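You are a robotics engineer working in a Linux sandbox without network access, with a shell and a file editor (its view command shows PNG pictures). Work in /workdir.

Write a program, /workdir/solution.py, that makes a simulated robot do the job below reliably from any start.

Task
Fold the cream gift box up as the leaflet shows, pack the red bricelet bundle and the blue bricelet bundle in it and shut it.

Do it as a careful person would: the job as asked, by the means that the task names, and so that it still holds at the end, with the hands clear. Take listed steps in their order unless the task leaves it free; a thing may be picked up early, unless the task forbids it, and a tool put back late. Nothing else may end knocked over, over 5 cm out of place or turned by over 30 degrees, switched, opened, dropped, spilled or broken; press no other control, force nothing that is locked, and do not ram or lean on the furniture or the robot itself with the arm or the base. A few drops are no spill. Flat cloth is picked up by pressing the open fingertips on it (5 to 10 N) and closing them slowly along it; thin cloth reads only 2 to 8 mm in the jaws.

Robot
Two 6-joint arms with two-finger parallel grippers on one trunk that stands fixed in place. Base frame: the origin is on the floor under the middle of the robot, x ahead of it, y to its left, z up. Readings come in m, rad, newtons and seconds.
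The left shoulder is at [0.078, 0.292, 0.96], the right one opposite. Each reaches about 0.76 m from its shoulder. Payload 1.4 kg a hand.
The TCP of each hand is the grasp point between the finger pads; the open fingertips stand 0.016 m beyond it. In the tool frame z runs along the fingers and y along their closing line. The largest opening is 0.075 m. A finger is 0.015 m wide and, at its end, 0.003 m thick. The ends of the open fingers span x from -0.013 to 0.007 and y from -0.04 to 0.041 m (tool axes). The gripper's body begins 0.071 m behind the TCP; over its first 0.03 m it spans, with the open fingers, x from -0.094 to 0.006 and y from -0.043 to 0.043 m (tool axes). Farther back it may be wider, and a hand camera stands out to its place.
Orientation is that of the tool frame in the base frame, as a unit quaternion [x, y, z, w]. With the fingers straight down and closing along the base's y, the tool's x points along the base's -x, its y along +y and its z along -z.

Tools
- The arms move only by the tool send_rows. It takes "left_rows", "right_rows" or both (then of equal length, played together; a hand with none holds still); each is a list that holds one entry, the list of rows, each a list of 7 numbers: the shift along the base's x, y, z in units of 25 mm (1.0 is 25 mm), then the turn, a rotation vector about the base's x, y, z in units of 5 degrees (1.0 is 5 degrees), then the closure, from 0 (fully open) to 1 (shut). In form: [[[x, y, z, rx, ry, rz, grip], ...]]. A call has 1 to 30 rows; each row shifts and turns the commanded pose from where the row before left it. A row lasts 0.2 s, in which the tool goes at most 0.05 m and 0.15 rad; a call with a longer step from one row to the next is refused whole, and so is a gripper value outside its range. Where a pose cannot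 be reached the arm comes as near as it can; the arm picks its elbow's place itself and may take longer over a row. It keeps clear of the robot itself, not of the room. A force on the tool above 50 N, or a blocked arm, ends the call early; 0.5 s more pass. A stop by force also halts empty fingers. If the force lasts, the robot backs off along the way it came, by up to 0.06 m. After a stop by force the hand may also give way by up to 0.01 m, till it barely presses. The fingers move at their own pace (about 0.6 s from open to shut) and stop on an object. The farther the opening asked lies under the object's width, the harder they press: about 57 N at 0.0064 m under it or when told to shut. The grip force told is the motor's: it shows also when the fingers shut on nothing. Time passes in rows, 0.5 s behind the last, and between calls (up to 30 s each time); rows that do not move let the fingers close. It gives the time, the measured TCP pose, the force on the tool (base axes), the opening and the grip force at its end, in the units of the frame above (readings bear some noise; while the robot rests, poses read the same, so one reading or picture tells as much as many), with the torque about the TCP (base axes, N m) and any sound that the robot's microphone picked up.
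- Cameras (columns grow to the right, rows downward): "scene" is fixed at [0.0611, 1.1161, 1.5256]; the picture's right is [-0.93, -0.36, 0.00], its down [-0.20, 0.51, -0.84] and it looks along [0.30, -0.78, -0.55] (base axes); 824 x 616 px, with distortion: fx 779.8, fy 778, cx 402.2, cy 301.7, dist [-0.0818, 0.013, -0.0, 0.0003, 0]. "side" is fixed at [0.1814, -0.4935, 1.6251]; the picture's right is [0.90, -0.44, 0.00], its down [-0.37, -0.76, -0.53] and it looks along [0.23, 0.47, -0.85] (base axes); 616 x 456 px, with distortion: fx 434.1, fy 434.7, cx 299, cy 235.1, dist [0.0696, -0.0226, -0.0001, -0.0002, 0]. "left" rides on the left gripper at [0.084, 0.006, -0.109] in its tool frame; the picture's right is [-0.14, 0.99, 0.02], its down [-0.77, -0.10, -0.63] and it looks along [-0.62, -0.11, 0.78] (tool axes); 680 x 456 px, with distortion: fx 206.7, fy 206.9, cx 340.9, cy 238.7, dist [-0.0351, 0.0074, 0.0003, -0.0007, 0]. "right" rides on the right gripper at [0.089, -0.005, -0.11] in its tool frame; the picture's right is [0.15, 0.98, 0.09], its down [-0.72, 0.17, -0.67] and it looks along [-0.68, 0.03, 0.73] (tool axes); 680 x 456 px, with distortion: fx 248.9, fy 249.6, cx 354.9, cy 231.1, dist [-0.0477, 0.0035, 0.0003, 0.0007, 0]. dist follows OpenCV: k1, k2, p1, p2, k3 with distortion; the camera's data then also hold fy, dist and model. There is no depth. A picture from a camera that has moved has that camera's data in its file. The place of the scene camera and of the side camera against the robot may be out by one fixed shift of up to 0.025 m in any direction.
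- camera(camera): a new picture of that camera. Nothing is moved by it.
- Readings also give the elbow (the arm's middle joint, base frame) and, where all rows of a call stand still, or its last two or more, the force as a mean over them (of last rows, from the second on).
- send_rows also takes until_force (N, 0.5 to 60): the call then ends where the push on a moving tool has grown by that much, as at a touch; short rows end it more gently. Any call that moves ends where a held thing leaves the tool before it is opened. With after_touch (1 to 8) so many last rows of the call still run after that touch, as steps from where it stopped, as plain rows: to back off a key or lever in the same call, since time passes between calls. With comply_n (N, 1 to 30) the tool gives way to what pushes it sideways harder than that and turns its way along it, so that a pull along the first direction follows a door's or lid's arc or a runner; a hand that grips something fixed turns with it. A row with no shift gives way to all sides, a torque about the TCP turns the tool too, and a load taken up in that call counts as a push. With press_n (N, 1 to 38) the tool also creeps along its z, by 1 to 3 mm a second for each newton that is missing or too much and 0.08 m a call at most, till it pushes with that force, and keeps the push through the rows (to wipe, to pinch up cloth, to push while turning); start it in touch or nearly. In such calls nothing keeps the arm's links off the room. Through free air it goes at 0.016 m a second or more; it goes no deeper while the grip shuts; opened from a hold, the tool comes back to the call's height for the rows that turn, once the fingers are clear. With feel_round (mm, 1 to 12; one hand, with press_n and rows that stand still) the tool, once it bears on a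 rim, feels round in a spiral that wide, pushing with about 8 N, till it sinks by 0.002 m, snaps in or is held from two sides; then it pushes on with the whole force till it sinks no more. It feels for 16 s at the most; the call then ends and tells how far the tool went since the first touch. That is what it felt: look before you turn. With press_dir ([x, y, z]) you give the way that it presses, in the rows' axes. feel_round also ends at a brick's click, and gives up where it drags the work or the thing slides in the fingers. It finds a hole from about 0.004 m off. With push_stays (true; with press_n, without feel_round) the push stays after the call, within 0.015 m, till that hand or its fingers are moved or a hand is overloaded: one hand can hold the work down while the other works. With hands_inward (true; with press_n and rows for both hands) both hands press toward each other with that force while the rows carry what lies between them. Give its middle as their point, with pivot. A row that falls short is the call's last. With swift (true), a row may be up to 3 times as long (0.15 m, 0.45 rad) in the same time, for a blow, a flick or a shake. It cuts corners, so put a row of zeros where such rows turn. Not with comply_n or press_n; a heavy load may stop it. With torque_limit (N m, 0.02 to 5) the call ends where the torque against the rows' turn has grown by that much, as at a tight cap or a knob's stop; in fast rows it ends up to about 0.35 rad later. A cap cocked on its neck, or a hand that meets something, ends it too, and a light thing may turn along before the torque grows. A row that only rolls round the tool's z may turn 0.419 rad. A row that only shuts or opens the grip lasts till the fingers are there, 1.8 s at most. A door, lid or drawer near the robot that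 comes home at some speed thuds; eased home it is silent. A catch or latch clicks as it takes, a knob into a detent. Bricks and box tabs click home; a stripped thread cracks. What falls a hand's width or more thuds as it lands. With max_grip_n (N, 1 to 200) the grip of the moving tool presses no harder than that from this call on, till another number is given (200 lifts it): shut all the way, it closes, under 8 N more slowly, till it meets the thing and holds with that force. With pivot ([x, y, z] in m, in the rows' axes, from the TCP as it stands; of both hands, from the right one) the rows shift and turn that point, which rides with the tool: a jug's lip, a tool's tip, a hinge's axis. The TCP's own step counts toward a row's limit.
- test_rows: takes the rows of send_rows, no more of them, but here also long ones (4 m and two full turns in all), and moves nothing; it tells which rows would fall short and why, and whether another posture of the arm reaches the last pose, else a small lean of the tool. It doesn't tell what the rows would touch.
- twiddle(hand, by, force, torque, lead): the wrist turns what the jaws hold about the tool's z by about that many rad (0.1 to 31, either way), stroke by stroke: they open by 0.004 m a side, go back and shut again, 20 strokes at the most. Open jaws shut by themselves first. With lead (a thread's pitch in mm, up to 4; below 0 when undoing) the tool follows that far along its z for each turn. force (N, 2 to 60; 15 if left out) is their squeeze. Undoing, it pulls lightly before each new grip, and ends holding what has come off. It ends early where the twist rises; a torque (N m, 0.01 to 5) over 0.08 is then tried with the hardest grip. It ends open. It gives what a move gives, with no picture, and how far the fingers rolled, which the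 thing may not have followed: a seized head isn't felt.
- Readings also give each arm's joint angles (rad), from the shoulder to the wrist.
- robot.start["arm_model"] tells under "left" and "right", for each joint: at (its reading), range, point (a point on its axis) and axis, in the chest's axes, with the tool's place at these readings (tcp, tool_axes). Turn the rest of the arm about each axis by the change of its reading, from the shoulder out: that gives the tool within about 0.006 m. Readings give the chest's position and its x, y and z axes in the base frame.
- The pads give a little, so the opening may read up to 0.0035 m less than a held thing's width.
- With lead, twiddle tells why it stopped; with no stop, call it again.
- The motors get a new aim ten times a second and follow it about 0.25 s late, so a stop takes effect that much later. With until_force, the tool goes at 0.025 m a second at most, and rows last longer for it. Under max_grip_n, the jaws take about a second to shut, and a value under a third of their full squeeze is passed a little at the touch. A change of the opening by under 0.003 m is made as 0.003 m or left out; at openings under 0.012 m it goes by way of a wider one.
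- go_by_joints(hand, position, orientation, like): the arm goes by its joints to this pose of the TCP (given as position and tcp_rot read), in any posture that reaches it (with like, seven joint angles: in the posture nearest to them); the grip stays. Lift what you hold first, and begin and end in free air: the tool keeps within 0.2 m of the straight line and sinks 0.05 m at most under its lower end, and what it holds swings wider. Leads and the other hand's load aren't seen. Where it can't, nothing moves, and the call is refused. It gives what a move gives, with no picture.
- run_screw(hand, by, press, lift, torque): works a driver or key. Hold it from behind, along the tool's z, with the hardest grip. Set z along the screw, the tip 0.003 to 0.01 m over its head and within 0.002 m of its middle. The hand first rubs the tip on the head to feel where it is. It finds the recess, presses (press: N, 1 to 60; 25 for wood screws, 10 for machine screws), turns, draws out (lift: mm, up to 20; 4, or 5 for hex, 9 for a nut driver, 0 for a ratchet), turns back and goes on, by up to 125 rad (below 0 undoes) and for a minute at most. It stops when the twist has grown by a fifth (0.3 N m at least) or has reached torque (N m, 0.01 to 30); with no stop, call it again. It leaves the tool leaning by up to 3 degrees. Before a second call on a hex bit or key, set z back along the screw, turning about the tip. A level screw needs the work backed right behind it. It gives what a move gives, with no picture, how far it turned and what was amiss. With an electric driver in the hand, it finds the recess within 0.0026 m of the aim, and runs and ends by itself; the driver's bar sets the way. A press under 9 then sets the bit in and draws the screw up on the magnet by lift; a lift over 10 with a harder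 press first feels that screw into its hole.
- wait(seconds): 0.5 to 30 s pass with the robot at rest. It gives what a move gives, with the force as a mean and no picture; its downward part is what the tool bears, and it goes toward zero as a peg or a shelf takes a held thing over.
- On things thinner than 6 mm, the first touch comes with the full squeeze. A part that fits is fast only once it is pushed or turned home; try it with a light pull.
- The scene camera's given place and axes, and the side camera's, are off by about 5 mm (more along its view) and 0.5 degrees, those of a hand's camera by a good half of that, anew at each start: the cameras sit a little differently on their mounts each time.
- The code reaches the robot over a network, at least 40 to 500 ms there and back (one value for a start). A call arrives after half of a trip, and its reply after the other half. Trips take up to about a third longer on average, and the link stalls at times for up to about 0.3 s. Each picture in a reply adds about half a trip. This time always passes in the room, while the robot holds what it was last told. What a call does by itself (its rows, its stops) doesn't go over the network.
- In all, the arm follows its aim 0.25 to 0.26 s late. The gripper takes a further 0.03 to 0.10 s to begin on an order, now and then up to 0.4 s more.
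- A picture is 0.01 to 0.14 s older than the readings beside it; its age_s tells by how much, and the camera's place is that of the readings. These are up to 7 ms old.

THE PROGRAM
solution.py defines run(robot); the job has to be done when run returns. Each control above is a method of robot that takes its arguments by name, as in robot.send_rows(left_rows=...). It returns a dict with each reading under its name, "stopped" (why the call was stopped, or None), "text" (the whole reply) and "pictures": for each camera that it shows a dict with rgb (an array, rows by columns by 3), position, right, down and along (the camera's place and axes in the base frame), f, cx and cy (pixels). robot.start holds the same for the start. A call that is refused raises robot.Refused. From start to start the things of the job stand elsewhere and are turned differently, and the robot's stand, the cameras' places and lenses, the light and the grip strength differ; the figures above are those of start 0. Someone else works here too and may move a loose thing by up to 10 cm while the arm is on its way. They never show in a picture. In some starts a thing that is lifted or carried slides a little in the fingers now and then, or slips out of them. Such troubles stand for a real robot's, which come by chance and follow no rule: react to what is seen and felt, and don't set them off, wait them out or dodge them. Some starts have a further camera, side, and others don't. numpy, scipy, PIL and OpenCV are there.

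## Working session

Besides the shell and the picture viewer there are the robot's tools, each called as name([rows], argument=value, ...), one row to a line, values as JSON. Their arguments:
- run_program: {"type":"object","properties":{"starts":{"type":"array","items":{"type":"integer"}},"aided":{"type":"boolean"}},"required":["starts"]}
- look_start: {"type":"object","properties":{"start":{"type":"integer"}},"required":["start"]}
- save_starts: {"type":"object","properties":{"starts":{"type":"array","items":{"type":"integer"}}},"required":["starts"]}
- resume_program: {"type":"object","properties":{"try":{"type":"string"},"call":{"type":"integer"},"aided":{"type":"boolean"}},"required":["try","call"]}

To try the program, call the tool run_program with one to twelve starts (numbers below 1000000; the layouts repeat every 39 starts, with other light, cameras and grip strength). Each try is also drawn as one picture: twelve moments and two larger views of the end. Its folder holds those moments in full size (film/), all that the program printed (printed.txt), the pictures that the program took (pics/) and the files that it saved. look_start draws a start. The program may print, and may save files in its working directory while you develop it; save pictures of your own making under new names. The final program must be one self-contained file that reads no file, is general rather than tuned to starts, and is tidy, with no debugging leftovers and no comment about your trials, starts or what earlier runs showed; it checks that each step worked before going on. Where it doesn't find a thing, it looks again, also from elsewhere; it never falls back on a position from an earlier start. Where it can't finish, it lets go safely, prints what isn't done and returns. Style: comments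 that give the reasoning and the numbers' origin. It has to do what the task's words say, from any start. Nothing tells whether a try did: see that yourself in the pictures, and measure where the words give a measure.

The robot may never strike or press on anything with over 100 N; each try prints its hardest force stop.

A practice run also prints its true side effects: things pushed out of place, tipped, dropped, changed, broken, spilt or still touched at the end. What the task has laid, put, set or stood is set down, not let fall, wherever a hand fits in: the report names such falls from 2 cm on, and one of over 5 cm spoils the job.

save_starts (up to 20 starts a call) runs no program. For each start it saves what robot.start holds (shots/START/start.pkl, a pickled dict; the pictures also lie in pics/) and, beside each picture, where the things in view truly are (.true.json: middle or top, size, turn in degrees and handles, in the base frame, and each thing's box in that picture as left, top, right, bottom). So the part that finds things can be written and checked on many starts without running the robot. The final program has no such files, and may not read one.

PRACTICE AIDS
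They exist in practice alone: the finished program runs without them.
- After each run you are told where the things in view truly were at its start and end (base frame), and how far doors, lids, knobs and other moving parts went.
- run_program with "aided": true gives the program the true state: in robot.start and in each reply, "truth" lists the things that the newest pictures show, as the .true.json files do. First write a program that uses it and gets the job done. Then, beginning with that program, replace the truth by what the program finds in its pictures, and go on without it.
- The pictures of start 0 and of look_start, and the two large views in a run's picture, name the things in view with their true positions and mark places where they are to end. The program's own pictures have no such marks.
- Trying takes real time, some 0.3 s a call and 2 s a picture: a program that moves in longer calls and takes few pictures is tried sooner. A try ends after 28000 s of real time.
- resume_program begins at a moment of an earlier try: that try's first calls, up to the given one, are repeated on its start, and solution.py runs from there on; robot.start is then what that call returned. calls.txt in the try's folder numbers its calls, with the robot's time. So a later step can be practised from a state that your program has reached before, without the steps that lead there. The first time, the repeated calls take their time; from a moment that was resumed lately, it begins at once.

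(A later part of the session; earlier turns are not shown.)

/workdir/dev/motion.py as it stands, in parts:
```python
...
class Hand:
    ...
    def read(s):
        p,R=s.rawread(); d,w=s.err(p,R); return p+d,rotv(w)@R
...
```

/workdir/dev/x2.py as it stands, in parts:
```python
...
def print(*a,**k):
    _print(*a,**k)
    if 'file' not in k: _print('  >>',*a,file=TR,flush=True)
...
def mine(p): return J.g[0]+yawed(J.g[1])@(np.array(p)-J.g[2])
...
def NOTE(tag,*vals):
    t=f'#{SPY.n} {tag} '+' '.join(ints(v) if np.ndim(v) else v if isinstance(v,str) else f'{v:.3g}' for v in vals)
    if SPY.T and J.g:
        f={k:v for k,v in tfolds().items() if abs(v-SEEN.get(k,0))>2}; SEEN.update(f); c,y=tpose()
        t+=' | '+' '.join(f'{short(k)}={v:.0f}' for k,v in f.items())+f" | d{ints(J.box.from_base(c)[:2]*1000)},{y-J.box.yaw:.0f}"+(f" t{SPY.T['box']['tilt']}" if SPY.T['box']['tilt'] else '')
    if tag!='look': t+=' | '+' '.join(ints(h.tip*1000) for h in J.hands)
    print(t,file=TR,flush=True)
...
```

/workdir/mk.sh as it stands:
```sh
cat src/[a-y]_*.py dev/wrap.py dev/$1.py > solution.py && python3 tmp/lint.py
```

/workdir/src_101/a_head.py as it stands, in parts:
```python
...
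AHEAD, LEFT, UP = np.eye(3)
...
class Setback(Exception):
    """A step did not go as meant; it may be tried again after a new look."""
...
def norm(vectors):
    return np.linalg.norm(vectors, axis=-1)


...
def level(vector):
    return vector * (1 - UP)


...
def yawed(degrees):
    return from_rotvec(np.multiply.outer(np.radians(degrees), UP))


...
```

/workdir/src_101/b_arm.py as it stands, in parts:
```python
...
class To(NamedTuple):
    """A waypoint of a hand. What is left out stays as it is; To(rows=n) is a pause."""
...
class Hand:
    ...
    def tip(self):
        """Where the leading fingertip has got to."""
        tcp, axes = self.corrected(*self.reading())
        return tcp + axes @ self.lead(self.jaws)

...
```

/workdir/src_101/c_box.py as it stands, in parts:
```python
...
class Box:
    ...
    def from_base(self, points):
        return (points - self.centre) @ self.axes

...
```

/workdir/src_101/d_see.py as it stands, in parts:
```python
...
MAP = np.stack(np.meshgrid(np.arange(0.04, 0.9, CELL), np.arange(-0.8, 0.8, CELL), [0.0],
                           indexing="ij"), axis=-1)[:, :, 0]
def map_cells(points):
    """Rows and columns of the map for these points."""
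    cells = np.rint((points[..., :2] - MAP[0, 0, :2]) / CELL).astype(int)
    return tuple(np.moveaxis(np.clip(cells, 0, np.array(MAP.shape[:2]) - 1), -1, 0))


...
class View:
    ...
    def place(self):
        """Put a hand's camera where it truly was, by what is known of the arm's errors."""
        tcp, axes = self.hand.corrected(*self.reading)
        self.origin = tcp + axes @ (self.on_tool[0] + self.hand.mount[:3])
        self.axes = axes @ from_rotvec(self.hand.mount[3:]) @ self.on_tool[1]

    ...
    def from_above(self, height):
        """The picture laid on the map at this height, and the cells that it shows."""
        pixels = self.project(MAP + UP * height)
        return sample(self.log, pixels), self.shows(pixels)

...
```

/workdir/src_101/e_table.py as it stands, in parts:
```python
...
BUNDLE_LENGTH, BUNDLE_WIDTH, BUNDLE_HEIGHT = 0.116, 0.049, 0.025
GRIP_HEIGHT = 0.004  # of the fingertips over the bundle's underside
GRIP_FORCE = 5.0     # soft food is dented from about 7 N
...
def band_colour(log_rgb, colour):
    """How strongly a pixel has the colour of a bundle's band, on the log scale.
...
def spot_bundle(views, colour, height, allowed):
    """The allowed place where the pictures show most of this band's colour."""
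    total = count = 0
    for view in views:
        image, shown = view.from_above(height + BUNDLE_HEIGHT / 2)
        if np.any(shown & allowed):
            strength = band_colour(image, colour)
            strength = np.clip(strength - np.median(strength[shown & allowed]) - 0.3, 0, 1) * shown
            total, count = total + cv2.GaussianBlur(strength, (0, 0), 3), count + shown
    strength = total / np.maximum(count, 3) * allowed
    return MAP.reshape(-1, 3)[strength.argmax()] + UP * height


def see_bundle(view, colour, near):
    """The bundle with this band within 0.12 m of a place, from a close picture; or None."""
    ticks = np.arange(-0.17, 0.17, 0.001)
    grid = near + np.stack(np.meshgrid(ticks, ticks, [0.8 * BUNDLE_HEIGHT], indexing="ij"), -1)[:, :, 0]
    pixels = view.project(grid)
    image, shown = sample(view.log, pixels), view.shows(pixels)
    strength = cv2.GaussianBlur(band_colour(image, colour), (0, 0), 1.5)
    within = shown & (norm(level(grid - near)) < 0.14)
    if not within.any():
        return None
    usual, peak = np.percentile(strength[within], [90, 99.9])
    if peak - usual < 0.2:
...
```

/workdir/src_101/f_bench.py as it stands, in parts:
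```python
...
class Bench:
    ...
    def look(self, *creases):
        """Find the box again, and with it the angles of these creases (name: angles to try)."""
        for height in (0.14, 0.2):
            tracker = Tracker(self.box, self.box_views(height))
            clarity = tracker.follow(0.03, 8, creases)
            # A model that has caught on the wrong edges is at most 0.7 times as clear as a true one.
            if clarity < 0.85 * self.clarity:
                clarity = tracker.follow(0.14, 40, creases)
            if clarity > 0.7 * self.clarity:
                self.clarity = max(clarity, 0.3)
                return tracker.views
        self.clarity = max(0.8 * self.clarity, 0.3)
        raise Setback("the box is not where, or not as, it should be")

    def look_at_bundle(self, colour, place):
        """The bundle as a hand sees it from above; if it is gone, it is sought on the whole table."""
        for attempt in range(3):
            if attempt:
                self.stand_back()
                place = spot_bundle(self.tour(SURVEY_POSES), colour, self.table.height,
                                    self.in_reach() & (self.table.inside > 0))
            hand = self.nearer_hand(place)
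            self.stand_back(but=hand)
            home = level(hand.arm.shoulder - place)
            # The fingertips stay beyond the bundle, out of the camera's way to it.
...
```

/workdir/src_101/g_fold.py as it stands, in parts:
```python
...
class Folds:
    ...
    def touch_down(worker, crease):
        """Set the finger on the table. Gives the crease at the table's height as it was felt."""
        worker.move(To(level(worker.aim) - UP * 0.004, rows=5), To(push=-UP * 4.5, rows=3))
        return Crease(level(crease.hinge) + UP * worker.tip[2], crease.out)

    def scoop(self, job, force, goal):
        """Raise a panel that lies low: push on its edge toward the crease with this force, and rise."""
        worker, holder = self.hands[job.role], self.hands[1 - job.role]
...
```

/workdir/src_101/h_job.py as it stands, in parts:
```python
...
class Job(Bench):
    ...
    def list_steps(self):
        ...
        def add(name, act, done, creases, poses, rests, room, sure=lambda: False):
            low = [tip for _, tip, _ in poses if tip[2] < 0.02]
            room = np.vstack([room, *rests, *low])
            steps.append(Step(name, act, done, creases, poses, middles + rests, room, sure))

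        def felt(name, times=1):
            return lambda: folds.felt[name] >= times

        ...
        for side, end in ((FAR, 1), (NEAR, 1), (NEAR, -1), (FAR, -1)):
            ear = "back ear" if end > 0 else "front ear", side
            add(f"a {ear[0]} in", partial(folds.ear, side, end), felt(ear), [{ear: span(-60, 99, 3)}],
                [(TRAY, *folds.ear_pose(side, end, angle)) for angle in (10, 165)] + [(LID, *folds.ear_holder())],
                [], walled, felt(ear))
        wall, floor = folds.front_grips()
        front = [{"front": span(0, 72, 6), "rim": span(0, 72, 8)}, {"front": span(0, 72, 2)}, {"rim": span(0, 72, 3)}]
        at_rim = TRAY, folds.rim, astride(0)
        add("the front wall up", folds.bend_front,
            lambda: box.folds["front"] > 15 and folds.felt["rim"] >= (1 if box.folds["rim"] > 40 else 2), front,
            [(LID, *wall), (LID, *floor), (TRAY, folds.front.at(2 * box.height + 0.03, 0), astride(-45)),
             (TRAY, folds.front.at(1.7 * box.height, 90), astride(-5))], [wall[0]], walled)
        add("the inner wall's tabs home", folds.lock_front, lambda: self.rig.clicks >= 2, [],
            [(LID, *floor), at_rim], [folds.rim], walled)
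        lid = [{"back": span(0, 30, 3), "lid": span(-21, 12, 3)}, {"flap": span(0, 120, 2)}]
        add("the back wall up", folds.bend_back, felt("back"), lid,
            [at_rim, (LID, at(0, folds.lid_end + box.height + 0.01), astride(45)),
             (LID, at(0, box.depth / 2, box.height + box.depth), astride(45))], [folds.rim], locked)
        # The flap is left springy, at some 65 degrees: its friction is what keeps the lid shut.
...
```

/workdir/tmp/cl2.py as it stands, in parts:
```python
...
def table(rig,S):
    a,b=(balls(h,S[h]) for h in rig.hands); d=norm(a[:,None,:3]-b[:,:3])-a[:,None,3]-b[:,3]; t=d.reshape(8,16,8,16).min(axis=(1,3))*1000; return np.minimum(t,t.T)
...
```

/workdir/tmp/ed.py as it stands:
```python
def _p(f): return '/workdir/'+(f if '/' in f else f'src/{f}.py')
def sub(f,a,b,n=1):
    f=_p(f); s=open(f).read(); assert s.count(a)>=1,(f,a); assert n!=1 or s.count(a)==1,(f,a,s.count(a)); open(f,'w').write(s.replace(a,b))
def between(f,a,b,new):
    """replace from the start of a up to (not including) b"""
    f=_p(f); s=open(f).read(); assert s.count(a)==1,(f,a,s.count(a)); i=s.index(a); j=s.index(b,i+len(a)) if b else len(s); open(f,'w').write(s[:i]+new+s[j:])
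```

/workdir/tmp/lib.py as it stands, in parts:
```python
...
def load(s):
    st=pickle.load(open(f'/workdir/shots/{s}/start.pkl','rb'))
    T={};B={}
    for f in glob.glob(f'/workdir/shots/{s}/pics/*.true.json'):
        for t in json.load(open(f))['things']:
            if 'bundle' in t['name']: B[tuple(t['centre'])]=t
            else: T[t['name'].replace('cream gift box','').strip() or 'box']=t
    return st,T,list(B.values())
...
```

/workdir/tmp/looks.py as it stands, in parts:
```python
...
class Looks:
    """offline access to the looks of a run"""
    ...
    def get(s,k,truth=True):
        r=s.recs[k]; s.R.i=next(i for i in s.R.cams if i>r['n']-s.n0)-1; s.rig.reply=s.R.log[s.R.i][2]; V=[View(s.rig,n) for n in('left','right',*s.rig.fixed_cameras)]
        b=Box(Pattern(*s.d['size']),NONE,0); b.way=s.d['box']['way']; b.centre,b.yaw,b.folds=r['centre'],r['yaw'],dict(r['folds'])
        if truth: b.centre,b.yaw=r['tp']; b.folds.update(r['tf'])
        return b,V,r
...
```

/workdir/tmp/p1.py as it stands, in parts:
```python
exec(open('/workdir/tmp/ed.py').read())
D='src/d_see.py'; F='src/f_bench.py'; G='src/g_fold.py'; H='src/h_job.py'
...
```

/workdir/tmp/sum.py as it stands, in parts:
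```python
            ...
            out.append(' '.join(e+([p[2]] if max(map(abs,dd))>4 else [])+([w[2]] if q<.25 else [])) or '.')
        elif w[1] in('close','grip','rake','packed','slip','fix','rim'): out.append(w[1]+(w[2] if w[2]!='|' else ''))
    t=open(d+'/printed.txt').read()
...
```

```bash
cd /workdir && cat > tmp/bm.py <<'E'
exec(open('/workdir/tmp/looks.py').read())
def band_map(views,colour,height,allowed):
    total=count=0; each=[]
    for view in views:
        image, shown = view.from_above(height + BUNDLE_HEIGHT*.8)
        if np.any(shown & allowed):
            strength = band_colour(image, colour)
            strength = np.clip(strength - np.median(strength[shown & allowed]) - 0.3, 0, 1) * shown
            total, count = total + cv2.GaussianBlur(strength, (0, 0), 3), count + shown
    return total / np.maximum(count, 1) * allowed,count+0*allowed
for run in sys.argv[1:]:
    L=Looks(run); g=L.d['g']; mine=lambda p:g[0]+yawed(g[1])@(np.array(p)-g[2]); h=L.d['table']['height']; out={'red':[],'blue':[]}
    for k in range(len(L.recs)):
        b,V,r=L.get(k)
        T={}
        for e in L.R.log[:L.R.i+1]:
            for t in e[2].get('truth') or []:
                if 'bundle' in t['name']: T[t['name']]=t
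        for c in out:
            t=next(t for n,t in T.items() if c in n); p=mine(t['centre']); p[2]=h
            if np.all(np.abs(b.from_base(p)[:2])<.08): continue
            allowed=(norm(MAP-level(p))<.13)&(L.d['table']['inside']>0)
            m,cnt=band_map(V,c,h,allowed); d=norm(MAP-level(p))
            out[c].append(f"{cnt[map_cells(p)]}:{m[d<.025].max()*100:.0f}/{m[d>.055].max()*100:.0f}/{d.ravel()[m.argmax()]*1000:.0f}")
    for c in out: print(run,c,' '.join(out[c][::3]))
E
time python3 tmp/bm.py 101_start20 101_start6 101_start8 101_start11 101_start12 101_start13 101_start15 101_start34 2>&1 | tail -30
```

```text
Traceback (most recent call last):
  File "/workdir/tmp/bm.py", line 20, in <module>
    t=next(t for n,t in T.items() if c in n); p=mine(t['centre']); p[2]=h
StopIteration
real	0m1.017s
user	0m0.987s
sys	0m0.163s
```

```bash
cd /workdir && python3 -c "
import pickle
L=pickle.load(open('runs/101_start20/log.pkl','rb'))
for t in L[0][2]['truth']:
    if 'gift' not in t['name']: print(t)
"; cat tmp/bu.py
```

```text
{'name': 'bricelet bundle', 'centre': [0.484, 0.497, 0.747], 'size': [0.116, 0.049, 0.025], 'yaw': 114.0, 'tilt': 0, 'foot_top_z': [0.735, 0.759]}
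{'name': 'bricelet bundle', 'centre': [0.614, -0.13, 0.747], 'size': [0.116, 0.049, 0.025], 'yaw': 59.0, 'tilt': 0, 'foot_top_z': [0.735, 0.759]}
# hand and bundle per call: python3 tmp/bu.py run n0 a b hand
exec(open('/workdir/tmp/off.py').read())
np.set_printoptions(precision=2)
L=pickle.load(open(f'/workdir/runs/{sys.argv[1]}/log.pkl','rb')); n0,a,b=map(int,sys.argv[2:5]); h=sys.argv[5]
for n in range(a,b+1):
    r=L[n-n0][2]
    if h+'_position' not in r: continue
    p=np.array(r[h+'_position']); A=Rotation.from_quat(r[h+'_tcp_rot']).as_matrix()
    B=min([t for t in r.get('truth',[]) if 'bundle' in t['name']],key=lambda t:norm(p-t['centre']),default={})
    print(n,(p+A[:,2]*.016).round(3).tolist(),'z',A[:,2],'x',round(heading(A[:,0])),np.delete(r[h+'_joint angles'],2),round(r[h+'_gripper_width']*1e3),B.get('centre'),B.get('yaw'),B.get('tilt'))
```

```bash
cd /workdir && python3 - <<'E'
s=open('tmp/bm.py').read()
a=s.index("        T={}"); b=s.index("            if np.all(np.abs")
s=s[:a]+"""        P={c:np.array(v[0]) for c,v in L.d['bundles'].items()}
        for e in L.R.log[:L.R.i+1]:
            for t in e[2].get('truth') or []:
                if 'bundle' in t['name']: q=mine(t['centre']); P[min(P,key=lambda c:norm(P[c]-q))]=q
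        for c in out:
            p=P[c]; p[2]=h
"""+s[b:]
open('tmp/bm.py','w').write(s)
E
time python3 tmp/bm.py 101_start20 101_start6 101_start8 101_start11 101_start12 101_start13 101_start15 101_start34 2>&1 | tail -30
```

```text
101_start20 red 1:36/4/23 1:36/3/23 1:35/3/23 1:36/4/23 1:35/4/23 1:36/3/23 0:0/0/1371 0:0/0/1371 1:34/3/20
101_start20 blue 4:44/5/18 4:44/5/18 4:45/4/18 4:44/4/18 4:45/5/18 3:48/2/13 4:44/3/17 4:50/3/17 3:48/3/17 4:0/0/129
101_start6 red 1:48/8/24 1:49/6/23 1:11/0/12 1:17/1/21 2:77/11/27 1:64/9/26 2:54/14/23
101_start6 blue 4:57/31/15 3:66/25/19 3:59/27/15 3:59/27/15 2:78/22/11 2:76/22/11 2:78/20/11 2:80/21/11
101_start8 red 1:44/12/26 1:44/9/21 1:42/7/21 1:42/7/21 2:39/12/33 0:0/0/482
101_start8 blue 2:60/37/22 2:60/37/23 2:62/36/22 2:61/37/22 2:59/38/22 2:62/35/23 2:0/8/122
101_start11 red 1:48/11/28 0:0/0/353 0:24/12/33 0:30/13/36 1:49/15/27 1:49/15/27 1:49/15/27
101_start11 blue 2:57/11/20 2:58/20/22 1:90/26/18 1:90/34/16 2:61/33/21 2:58/36/25 2:57/33/25 2:0/3/129
101_start12 red 3:17/2/27 3:20/3/19 3:20/3/19 3:20/2/19 3:20/3/20
101_start12 blue 2:50/16/13 3:68/17/19 3:68/17/19 3:68/21/19 3:68/18/19 3:66/8/19
101_start13 red 1:11/1/23 1:19/2/24 1:19/2/24 1:19/2/24 1:19/2/24 0:0/0/1281
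101_start13 blue 1:45/1/18 1:37/1/17 1:37/1/17 1:37/1/17 1:37/1/17 1:38/1/17 1:0/0/477
101_start15 red 3:39/19/26 3:39/18/26 3:38/21/28 3:37/20/28 3:33/20/35 3:45/20/24 3:37/16/28
101_start15 blue 2:60/20/15 2:65/9/19 2:65/9/19 2:65/9/19 2:65/9/19 2:65/9/19 2:64/9/19 2:64/9/19
101_start34 red 1:29/3/16 1:31/5/26 1:31/5/26 3:21/3/24 1:28/2/19 2:22/3/24 1:31/7/30 2:25/4/25 1:31/7/30 1:31/7/30
101_start34 blue 2:66/25/20 2:64/24/24 2:64/24/24 2:61/27/24 2:64/27/24 2:64/27/24 2:65/26/20 2:76/24/20 2:64/26/24 2:64/21/24 2:0/4/129
real	0m32.059s
user	0m32.899s
sys	0m2.085s
```

```bash
cd /workdir && python3 - <<'E'
exec(open('/workdir/tmp/ed.py').read())
sub('e_table','''    strength = total / np.maximum(count, 3) * allowed
    return MAP.reshape(-1, 3)[strength.argmax()] + UP * height
''','''    strength = total / np.maximum(count, 3) * allowed
    # The label parts the band in two, so the peak lies off its middle.
    band = (norm(MAP - MAP.reshape(-1, 3)[strength.argmax()]) < 0.07) & (strength >= 0.25 * strength.max())
    return MAP[band].mean(axis=0) + UP * height
''')
s=open('tmp/bm.py').read()
a=s.index("            m,cnt=band_map"); b=s.index("    for c in out: print")
s=s[:a]+"""            out[c].append(f"{norm(spot_bundle(V,c,h,allowed)-p)*1000:.0f}")
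"""+s[b:].replace('[::3]','')
open('tmp/bm.py','w').write(s)
E
time python3 tmp/bm.py 101_start20 101_start6 101_start8 101_start11 101_start12 101_start13 101_start15 101_start34 2>&1 | tail -30
```

```text
101_start20 red 9 10 11 10 10 9 9 10 9 9 9 9 10 11 10 9 1334 1334 1334 1334 1334 1334 1363 5 4 1363
101_start20 blue 2 2 2 2 2 2 2 1 2 2 2 2 0 2 2 2 4 3 4 2 3 3 3 2 2 3 3 126 800
101_start6 red 15 12 33 13 27 9 17 16 17 9 18 14 13 11 11 11 9 14 15 14 14
101_start6 blue 3 3 4 2 6 6 4 4 4 3 6 6 6 3 4 5 5 6 5 5 5 3 113 610
101_start8 red 8 7 9 9 8 7 8 7 8 15 10 12 11 11 443 443
101_start8 blue 10 10 11 10 8 8 9 8 6 9 9 11 11 8 10 9 6 97 104
101_start11 red 18 31 398 312 18 22 24 22 24 23 22 18 18 17 18 18 18 17 18 17
101_start11 blue 5 10 8 7 2 13 11 12 12 12 6 11 8 10 11 11 11 11 11 10 9 105 1250
101_start12 red 2 5 4 6 6 5 6 4 7 5 5 5 4 4 4
101_start12 blue 2 2 1 2 2 1 2 4 4 2 2 2 2 1 2 2 127 127
101_start13 red 21 22 10 11 10 10 10 10 10 10 10 11 10 10 1247 1247
101_start13 blue 2 10 10 10 10 10 10 10 10 10 10 10 10 10 10 11 10 436 436
101_start15 red 10 9 12 10 6 14 12 12 12 12 12 11 11 9 11 11 12 12 11 11 11
101_start15 blue 2 1 1 3 4 3 2 2 3 3 3 2 3 2 2 3 2 3 3 3 3 3 128 128
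101_start34 red 19 19 19 19 5 7 19 19 19 14 19 19 19 19 19 18 18 18 21 11 6 6 22 21 21 21 21 21
101_start34 blue 8 7 7 10 16 14 10 9 10 13 8 9 11 10 8 11 11 11 9 17 16 17 11 11 11 8 9 8 8 97 106
real	0m32.037s
user	0m33.138s
sys	0m2.052s
```

```bash
cd /workdir && grep -h -B3 "look.*front~" runs/09[0-9]*/trace.txt runs/101*/trace.txt | grep -E "look.*front~| over " | sed -E 's/ (n|f)(FE|BE|W)=-?[0-9]+//g; s/look q[0-9.]+ [-0-9,]+//; s/\| d[-0-9,]+//' | cut -c1-90 | paste - - | head -40
```

```text
#311 over  | front=76 rim=94 inner=12  | -6,-53,44 -11,39,-6	#320  front~48 rim~60 | front=50 rim=53 inner=1 
#325 over  | rim=86 inner=11  | -6,-52,41 -5,46,-5	#334  front~54 rim~48 | front=52 rim=47 inner=2 
#389 over  | rim=89 inner=10  | -9,-49,42 -7,44,-7	#397  front~50 rim~48 | front=49 rim=48 inner=1 
#357 over  | rim=94 inner=11  | -13,-55,41 -8,40,-6	#366  front~48 rim~51 | front=47 rim=50 inner=1 
#361 over  | front=82 rim=93 inner=13  | -10,-55,45 -6,37,-5	#370  front~50 rim~57 | front=51 rim=52 inner=2 
#270 over  | front=82 rim=92 inner=11  | -6,-53,44 -3,42,-7	#278  front~52 rim~51 | front=50 rim=51 inner=2 
#345 over  | front=86 rim=94 inner=11  | -5,-56,39 -2,41,-5	#354  front~54 rim~48 | front=51 rim=52 inner=2 
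#677 over  | front=82 rim=94 inner=12  | -11,-50,42 -5,42,-7	#685  front~52 rim~6 | front=51 rim=52 inner=1 
#691  front~48 rim~60 |  	#330 over  | front=81 rim=94 inner=11  | -8,-54,41 -9,40,-6
#339  front~48 rim~60 | front=51 rim=52 inner=1 	#281 over  | front=79 rim=92 inner=13  | -8,-55,44 -3,40,-7
#289  front~48 rim~57 | front=50 rim=52 inner=2 	#336 over  | front=83 rim=93 inner=11  | -7,-54,44 -3,41,-6
#345  front~48 rim~57 | front=51 rim=52 inner=2 	#424 over  | front=76 rim=92 inner=13  | -7,-61,49 -5,33,0
#433  front~50 rim~57 | front=51 rim=53 inner=2 	#331 over  | front=80 rim=92 inner=13  | -8,-53,48 0,39,-4
#339  front~48 rim~54 | front=50 rim=52 inner=2 	#337 over  | rim=34 inner=11  | -6,-49,66 -1,31,-6
#346  front~24 rim~42 | front=52 rim=18 inner=2 	#423 over  | front=80 rim=93 inner=11  | -10,-54,51 -3,37,-1
#432  front~48 rim~54 | front=48 rim=52 inner=1 	#289 over  | front=74 rim=94 inner=14  | -8,-57,39 -8,37,-5
#297  front~48 rim~60 | front=51 rim=53 inner=1 	#335 over  | front=79 rim=93 inner=13  | -7,-49,41 -6,37,-5
#343  front~48 rim~54 | front=48 rim=51 inner=1 	#286 over  | front=76 rim=94 inner=12  | -5,-53,41 -1,34,-5
#295  front~48 rim~54 | front=48 rim=52 inner=1 	#293 over  | front=77 rim=91 inner=17  | -6,-49,40 -6,35,-5
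#301  front~50 rim~51 | front=47 rim=50 inner=6 	#356 over  | front=84 rim=93 inner=13  | -5,-45,43 -7,39,-8
#365  front~48 rim~54 | front=49 rim=51 inner=1 	#280 over  | front=86 rim=89 inner=11  | -10,-48,40 -5,37,-5
#289  front~72 rim~3 | front=50 rim=49 inner=1 	#296  front~70 rim~6 |  
#310 over  |   | -11,-49,42 -4,37,-5	#319  front~14 rim~72 | front=40 rim=39 inner=-1 
#326  front~16 rim~72 |  	#372 over  | front=82 rim=92 inner=10  | -7,-44,39 -5,41,-6
#381  front~48 rim~51 | front=48 rim=50 inner=1 	#350 over  | front=91 rim=95 inner=13  | -7,-53,39 -10,38,-7
#359  front~44 rim~57 | front=47 rim=49 inner=2 	#270 over  | front=83 rim=89 inner=11  | -9,-45,40 -7,38,-6
#278  front~48 rim~54 | front=50 rim=49 inner=1 	
```

```bash
cd /workdir && python3 - <<'E'
exec(open('/workdir/tmp/ed.py').read())
sub('h_job','''        add("the front wall up", folds.bend_front,
            lambda: box.folds["front"] > 15 and folds.felt["rim"] >= (1 if box.folds["rim"] > 40 else 2), front,
''','''        # Both creases keep some 50 degrees; the pictures tell their sum better than each of them.
        add("the front wall up", folds.bend_front,
            lambda: folds.felt["rim"] and box.folds["front"] + box.folds["rim"] > 45, front,
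''')
sub('f_bench','''                self.clarity = max(clarity, 0.3)
                return tracker.views
        self.clarity = max(0.8 * self.clarity, 0.3)
        raise Setback("the box is not where, or not as, it should be")
''','''                self.clarity = max(clarity, 0.3)
                self.follow_bundles(tracker.views)
                return
        self.clarity = max(0.8 * self.clarity, 0.3)
        raise Setback("the box is not where, or not as, it should be")

    def follow_bundles(self, views):
        """Look closely at a bundle unless these pictures, good to about 0.02 m, show it at its place."""
        for colour, bundle in self.bundles.items():
            around = (norm(MAP - level(bundle.centre)) < 0.13) & (self.table.inside > 0)
            spot = spot_bundle(views, colour, self.table.height, around)
            if norm(spot - bundle.centre) > 0.028:
                self.bundles[colour] = self.look_at_bundle(colour, bundle.centre)
                NOTE("moved", (self.bundles[colour].centre - bundle.centre)[:2] * 1000)
''')
sub('e_table','view.from_above(height + BUNDLE_HEIGHT / 2)','view.from_above(height + BAND_HEIGHT)')
sub('e_table','[0.8 * BUNDLE_HEIGHT]','[BAND_HEIGHT]')
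sub('e_table','GRIP_HEIGHT = 0.004 ','BAND_HEIGHT = 0.02   # the mean height of what shows of the band: its top and one side\nGRIP_HEIGHT = 0.004 ')
sub('g_fold','''To(push=-UP * 4.5, rows=3))
''','''To(push=-UP * 4.5, rows=3))
        NOTE("down")
        if worker.tip[2] > BUNDLE_HEIGHT / 2:
            raise Setback("something lies under the finger")
''')
E
grep -n "self.look(\|\.look()" src/*.py; sed -i "s/'slip','fix','rim')/'slip','fix','rim','moved')/" tmp/sum.py; sh mk.sh x2 | grep -v attr; cat tmp/ed.py
```

```text
src/h_job.py:211:            self.look()
src/h_job.py:396:        self.look(*[] if step.sure() else step.creases)
def _p(f): return '/workdir/'+(f if '/' in f else f'src/{f}.py')
def sub(f,a,b,n=1):
    f=_p(f); s=open(f).read(); assert s.count(a)>=1,(f,a); assert n!=1 or s.count(a)==1,(f,a,s.count(a)); open(f,'w').write(s.replace(a,b))
def between(f,a,b,new):
    """replace from the start of a up to (not including) b"""
    f=_p(f); s=open(f).read(); assert s.count(a)==1,(f,a,s.count(a)); i=s.index(a); j=s.index(b,i+len(a)) if b else len(s); open(f,'w').write(s[:i]+new+s[j:])
```

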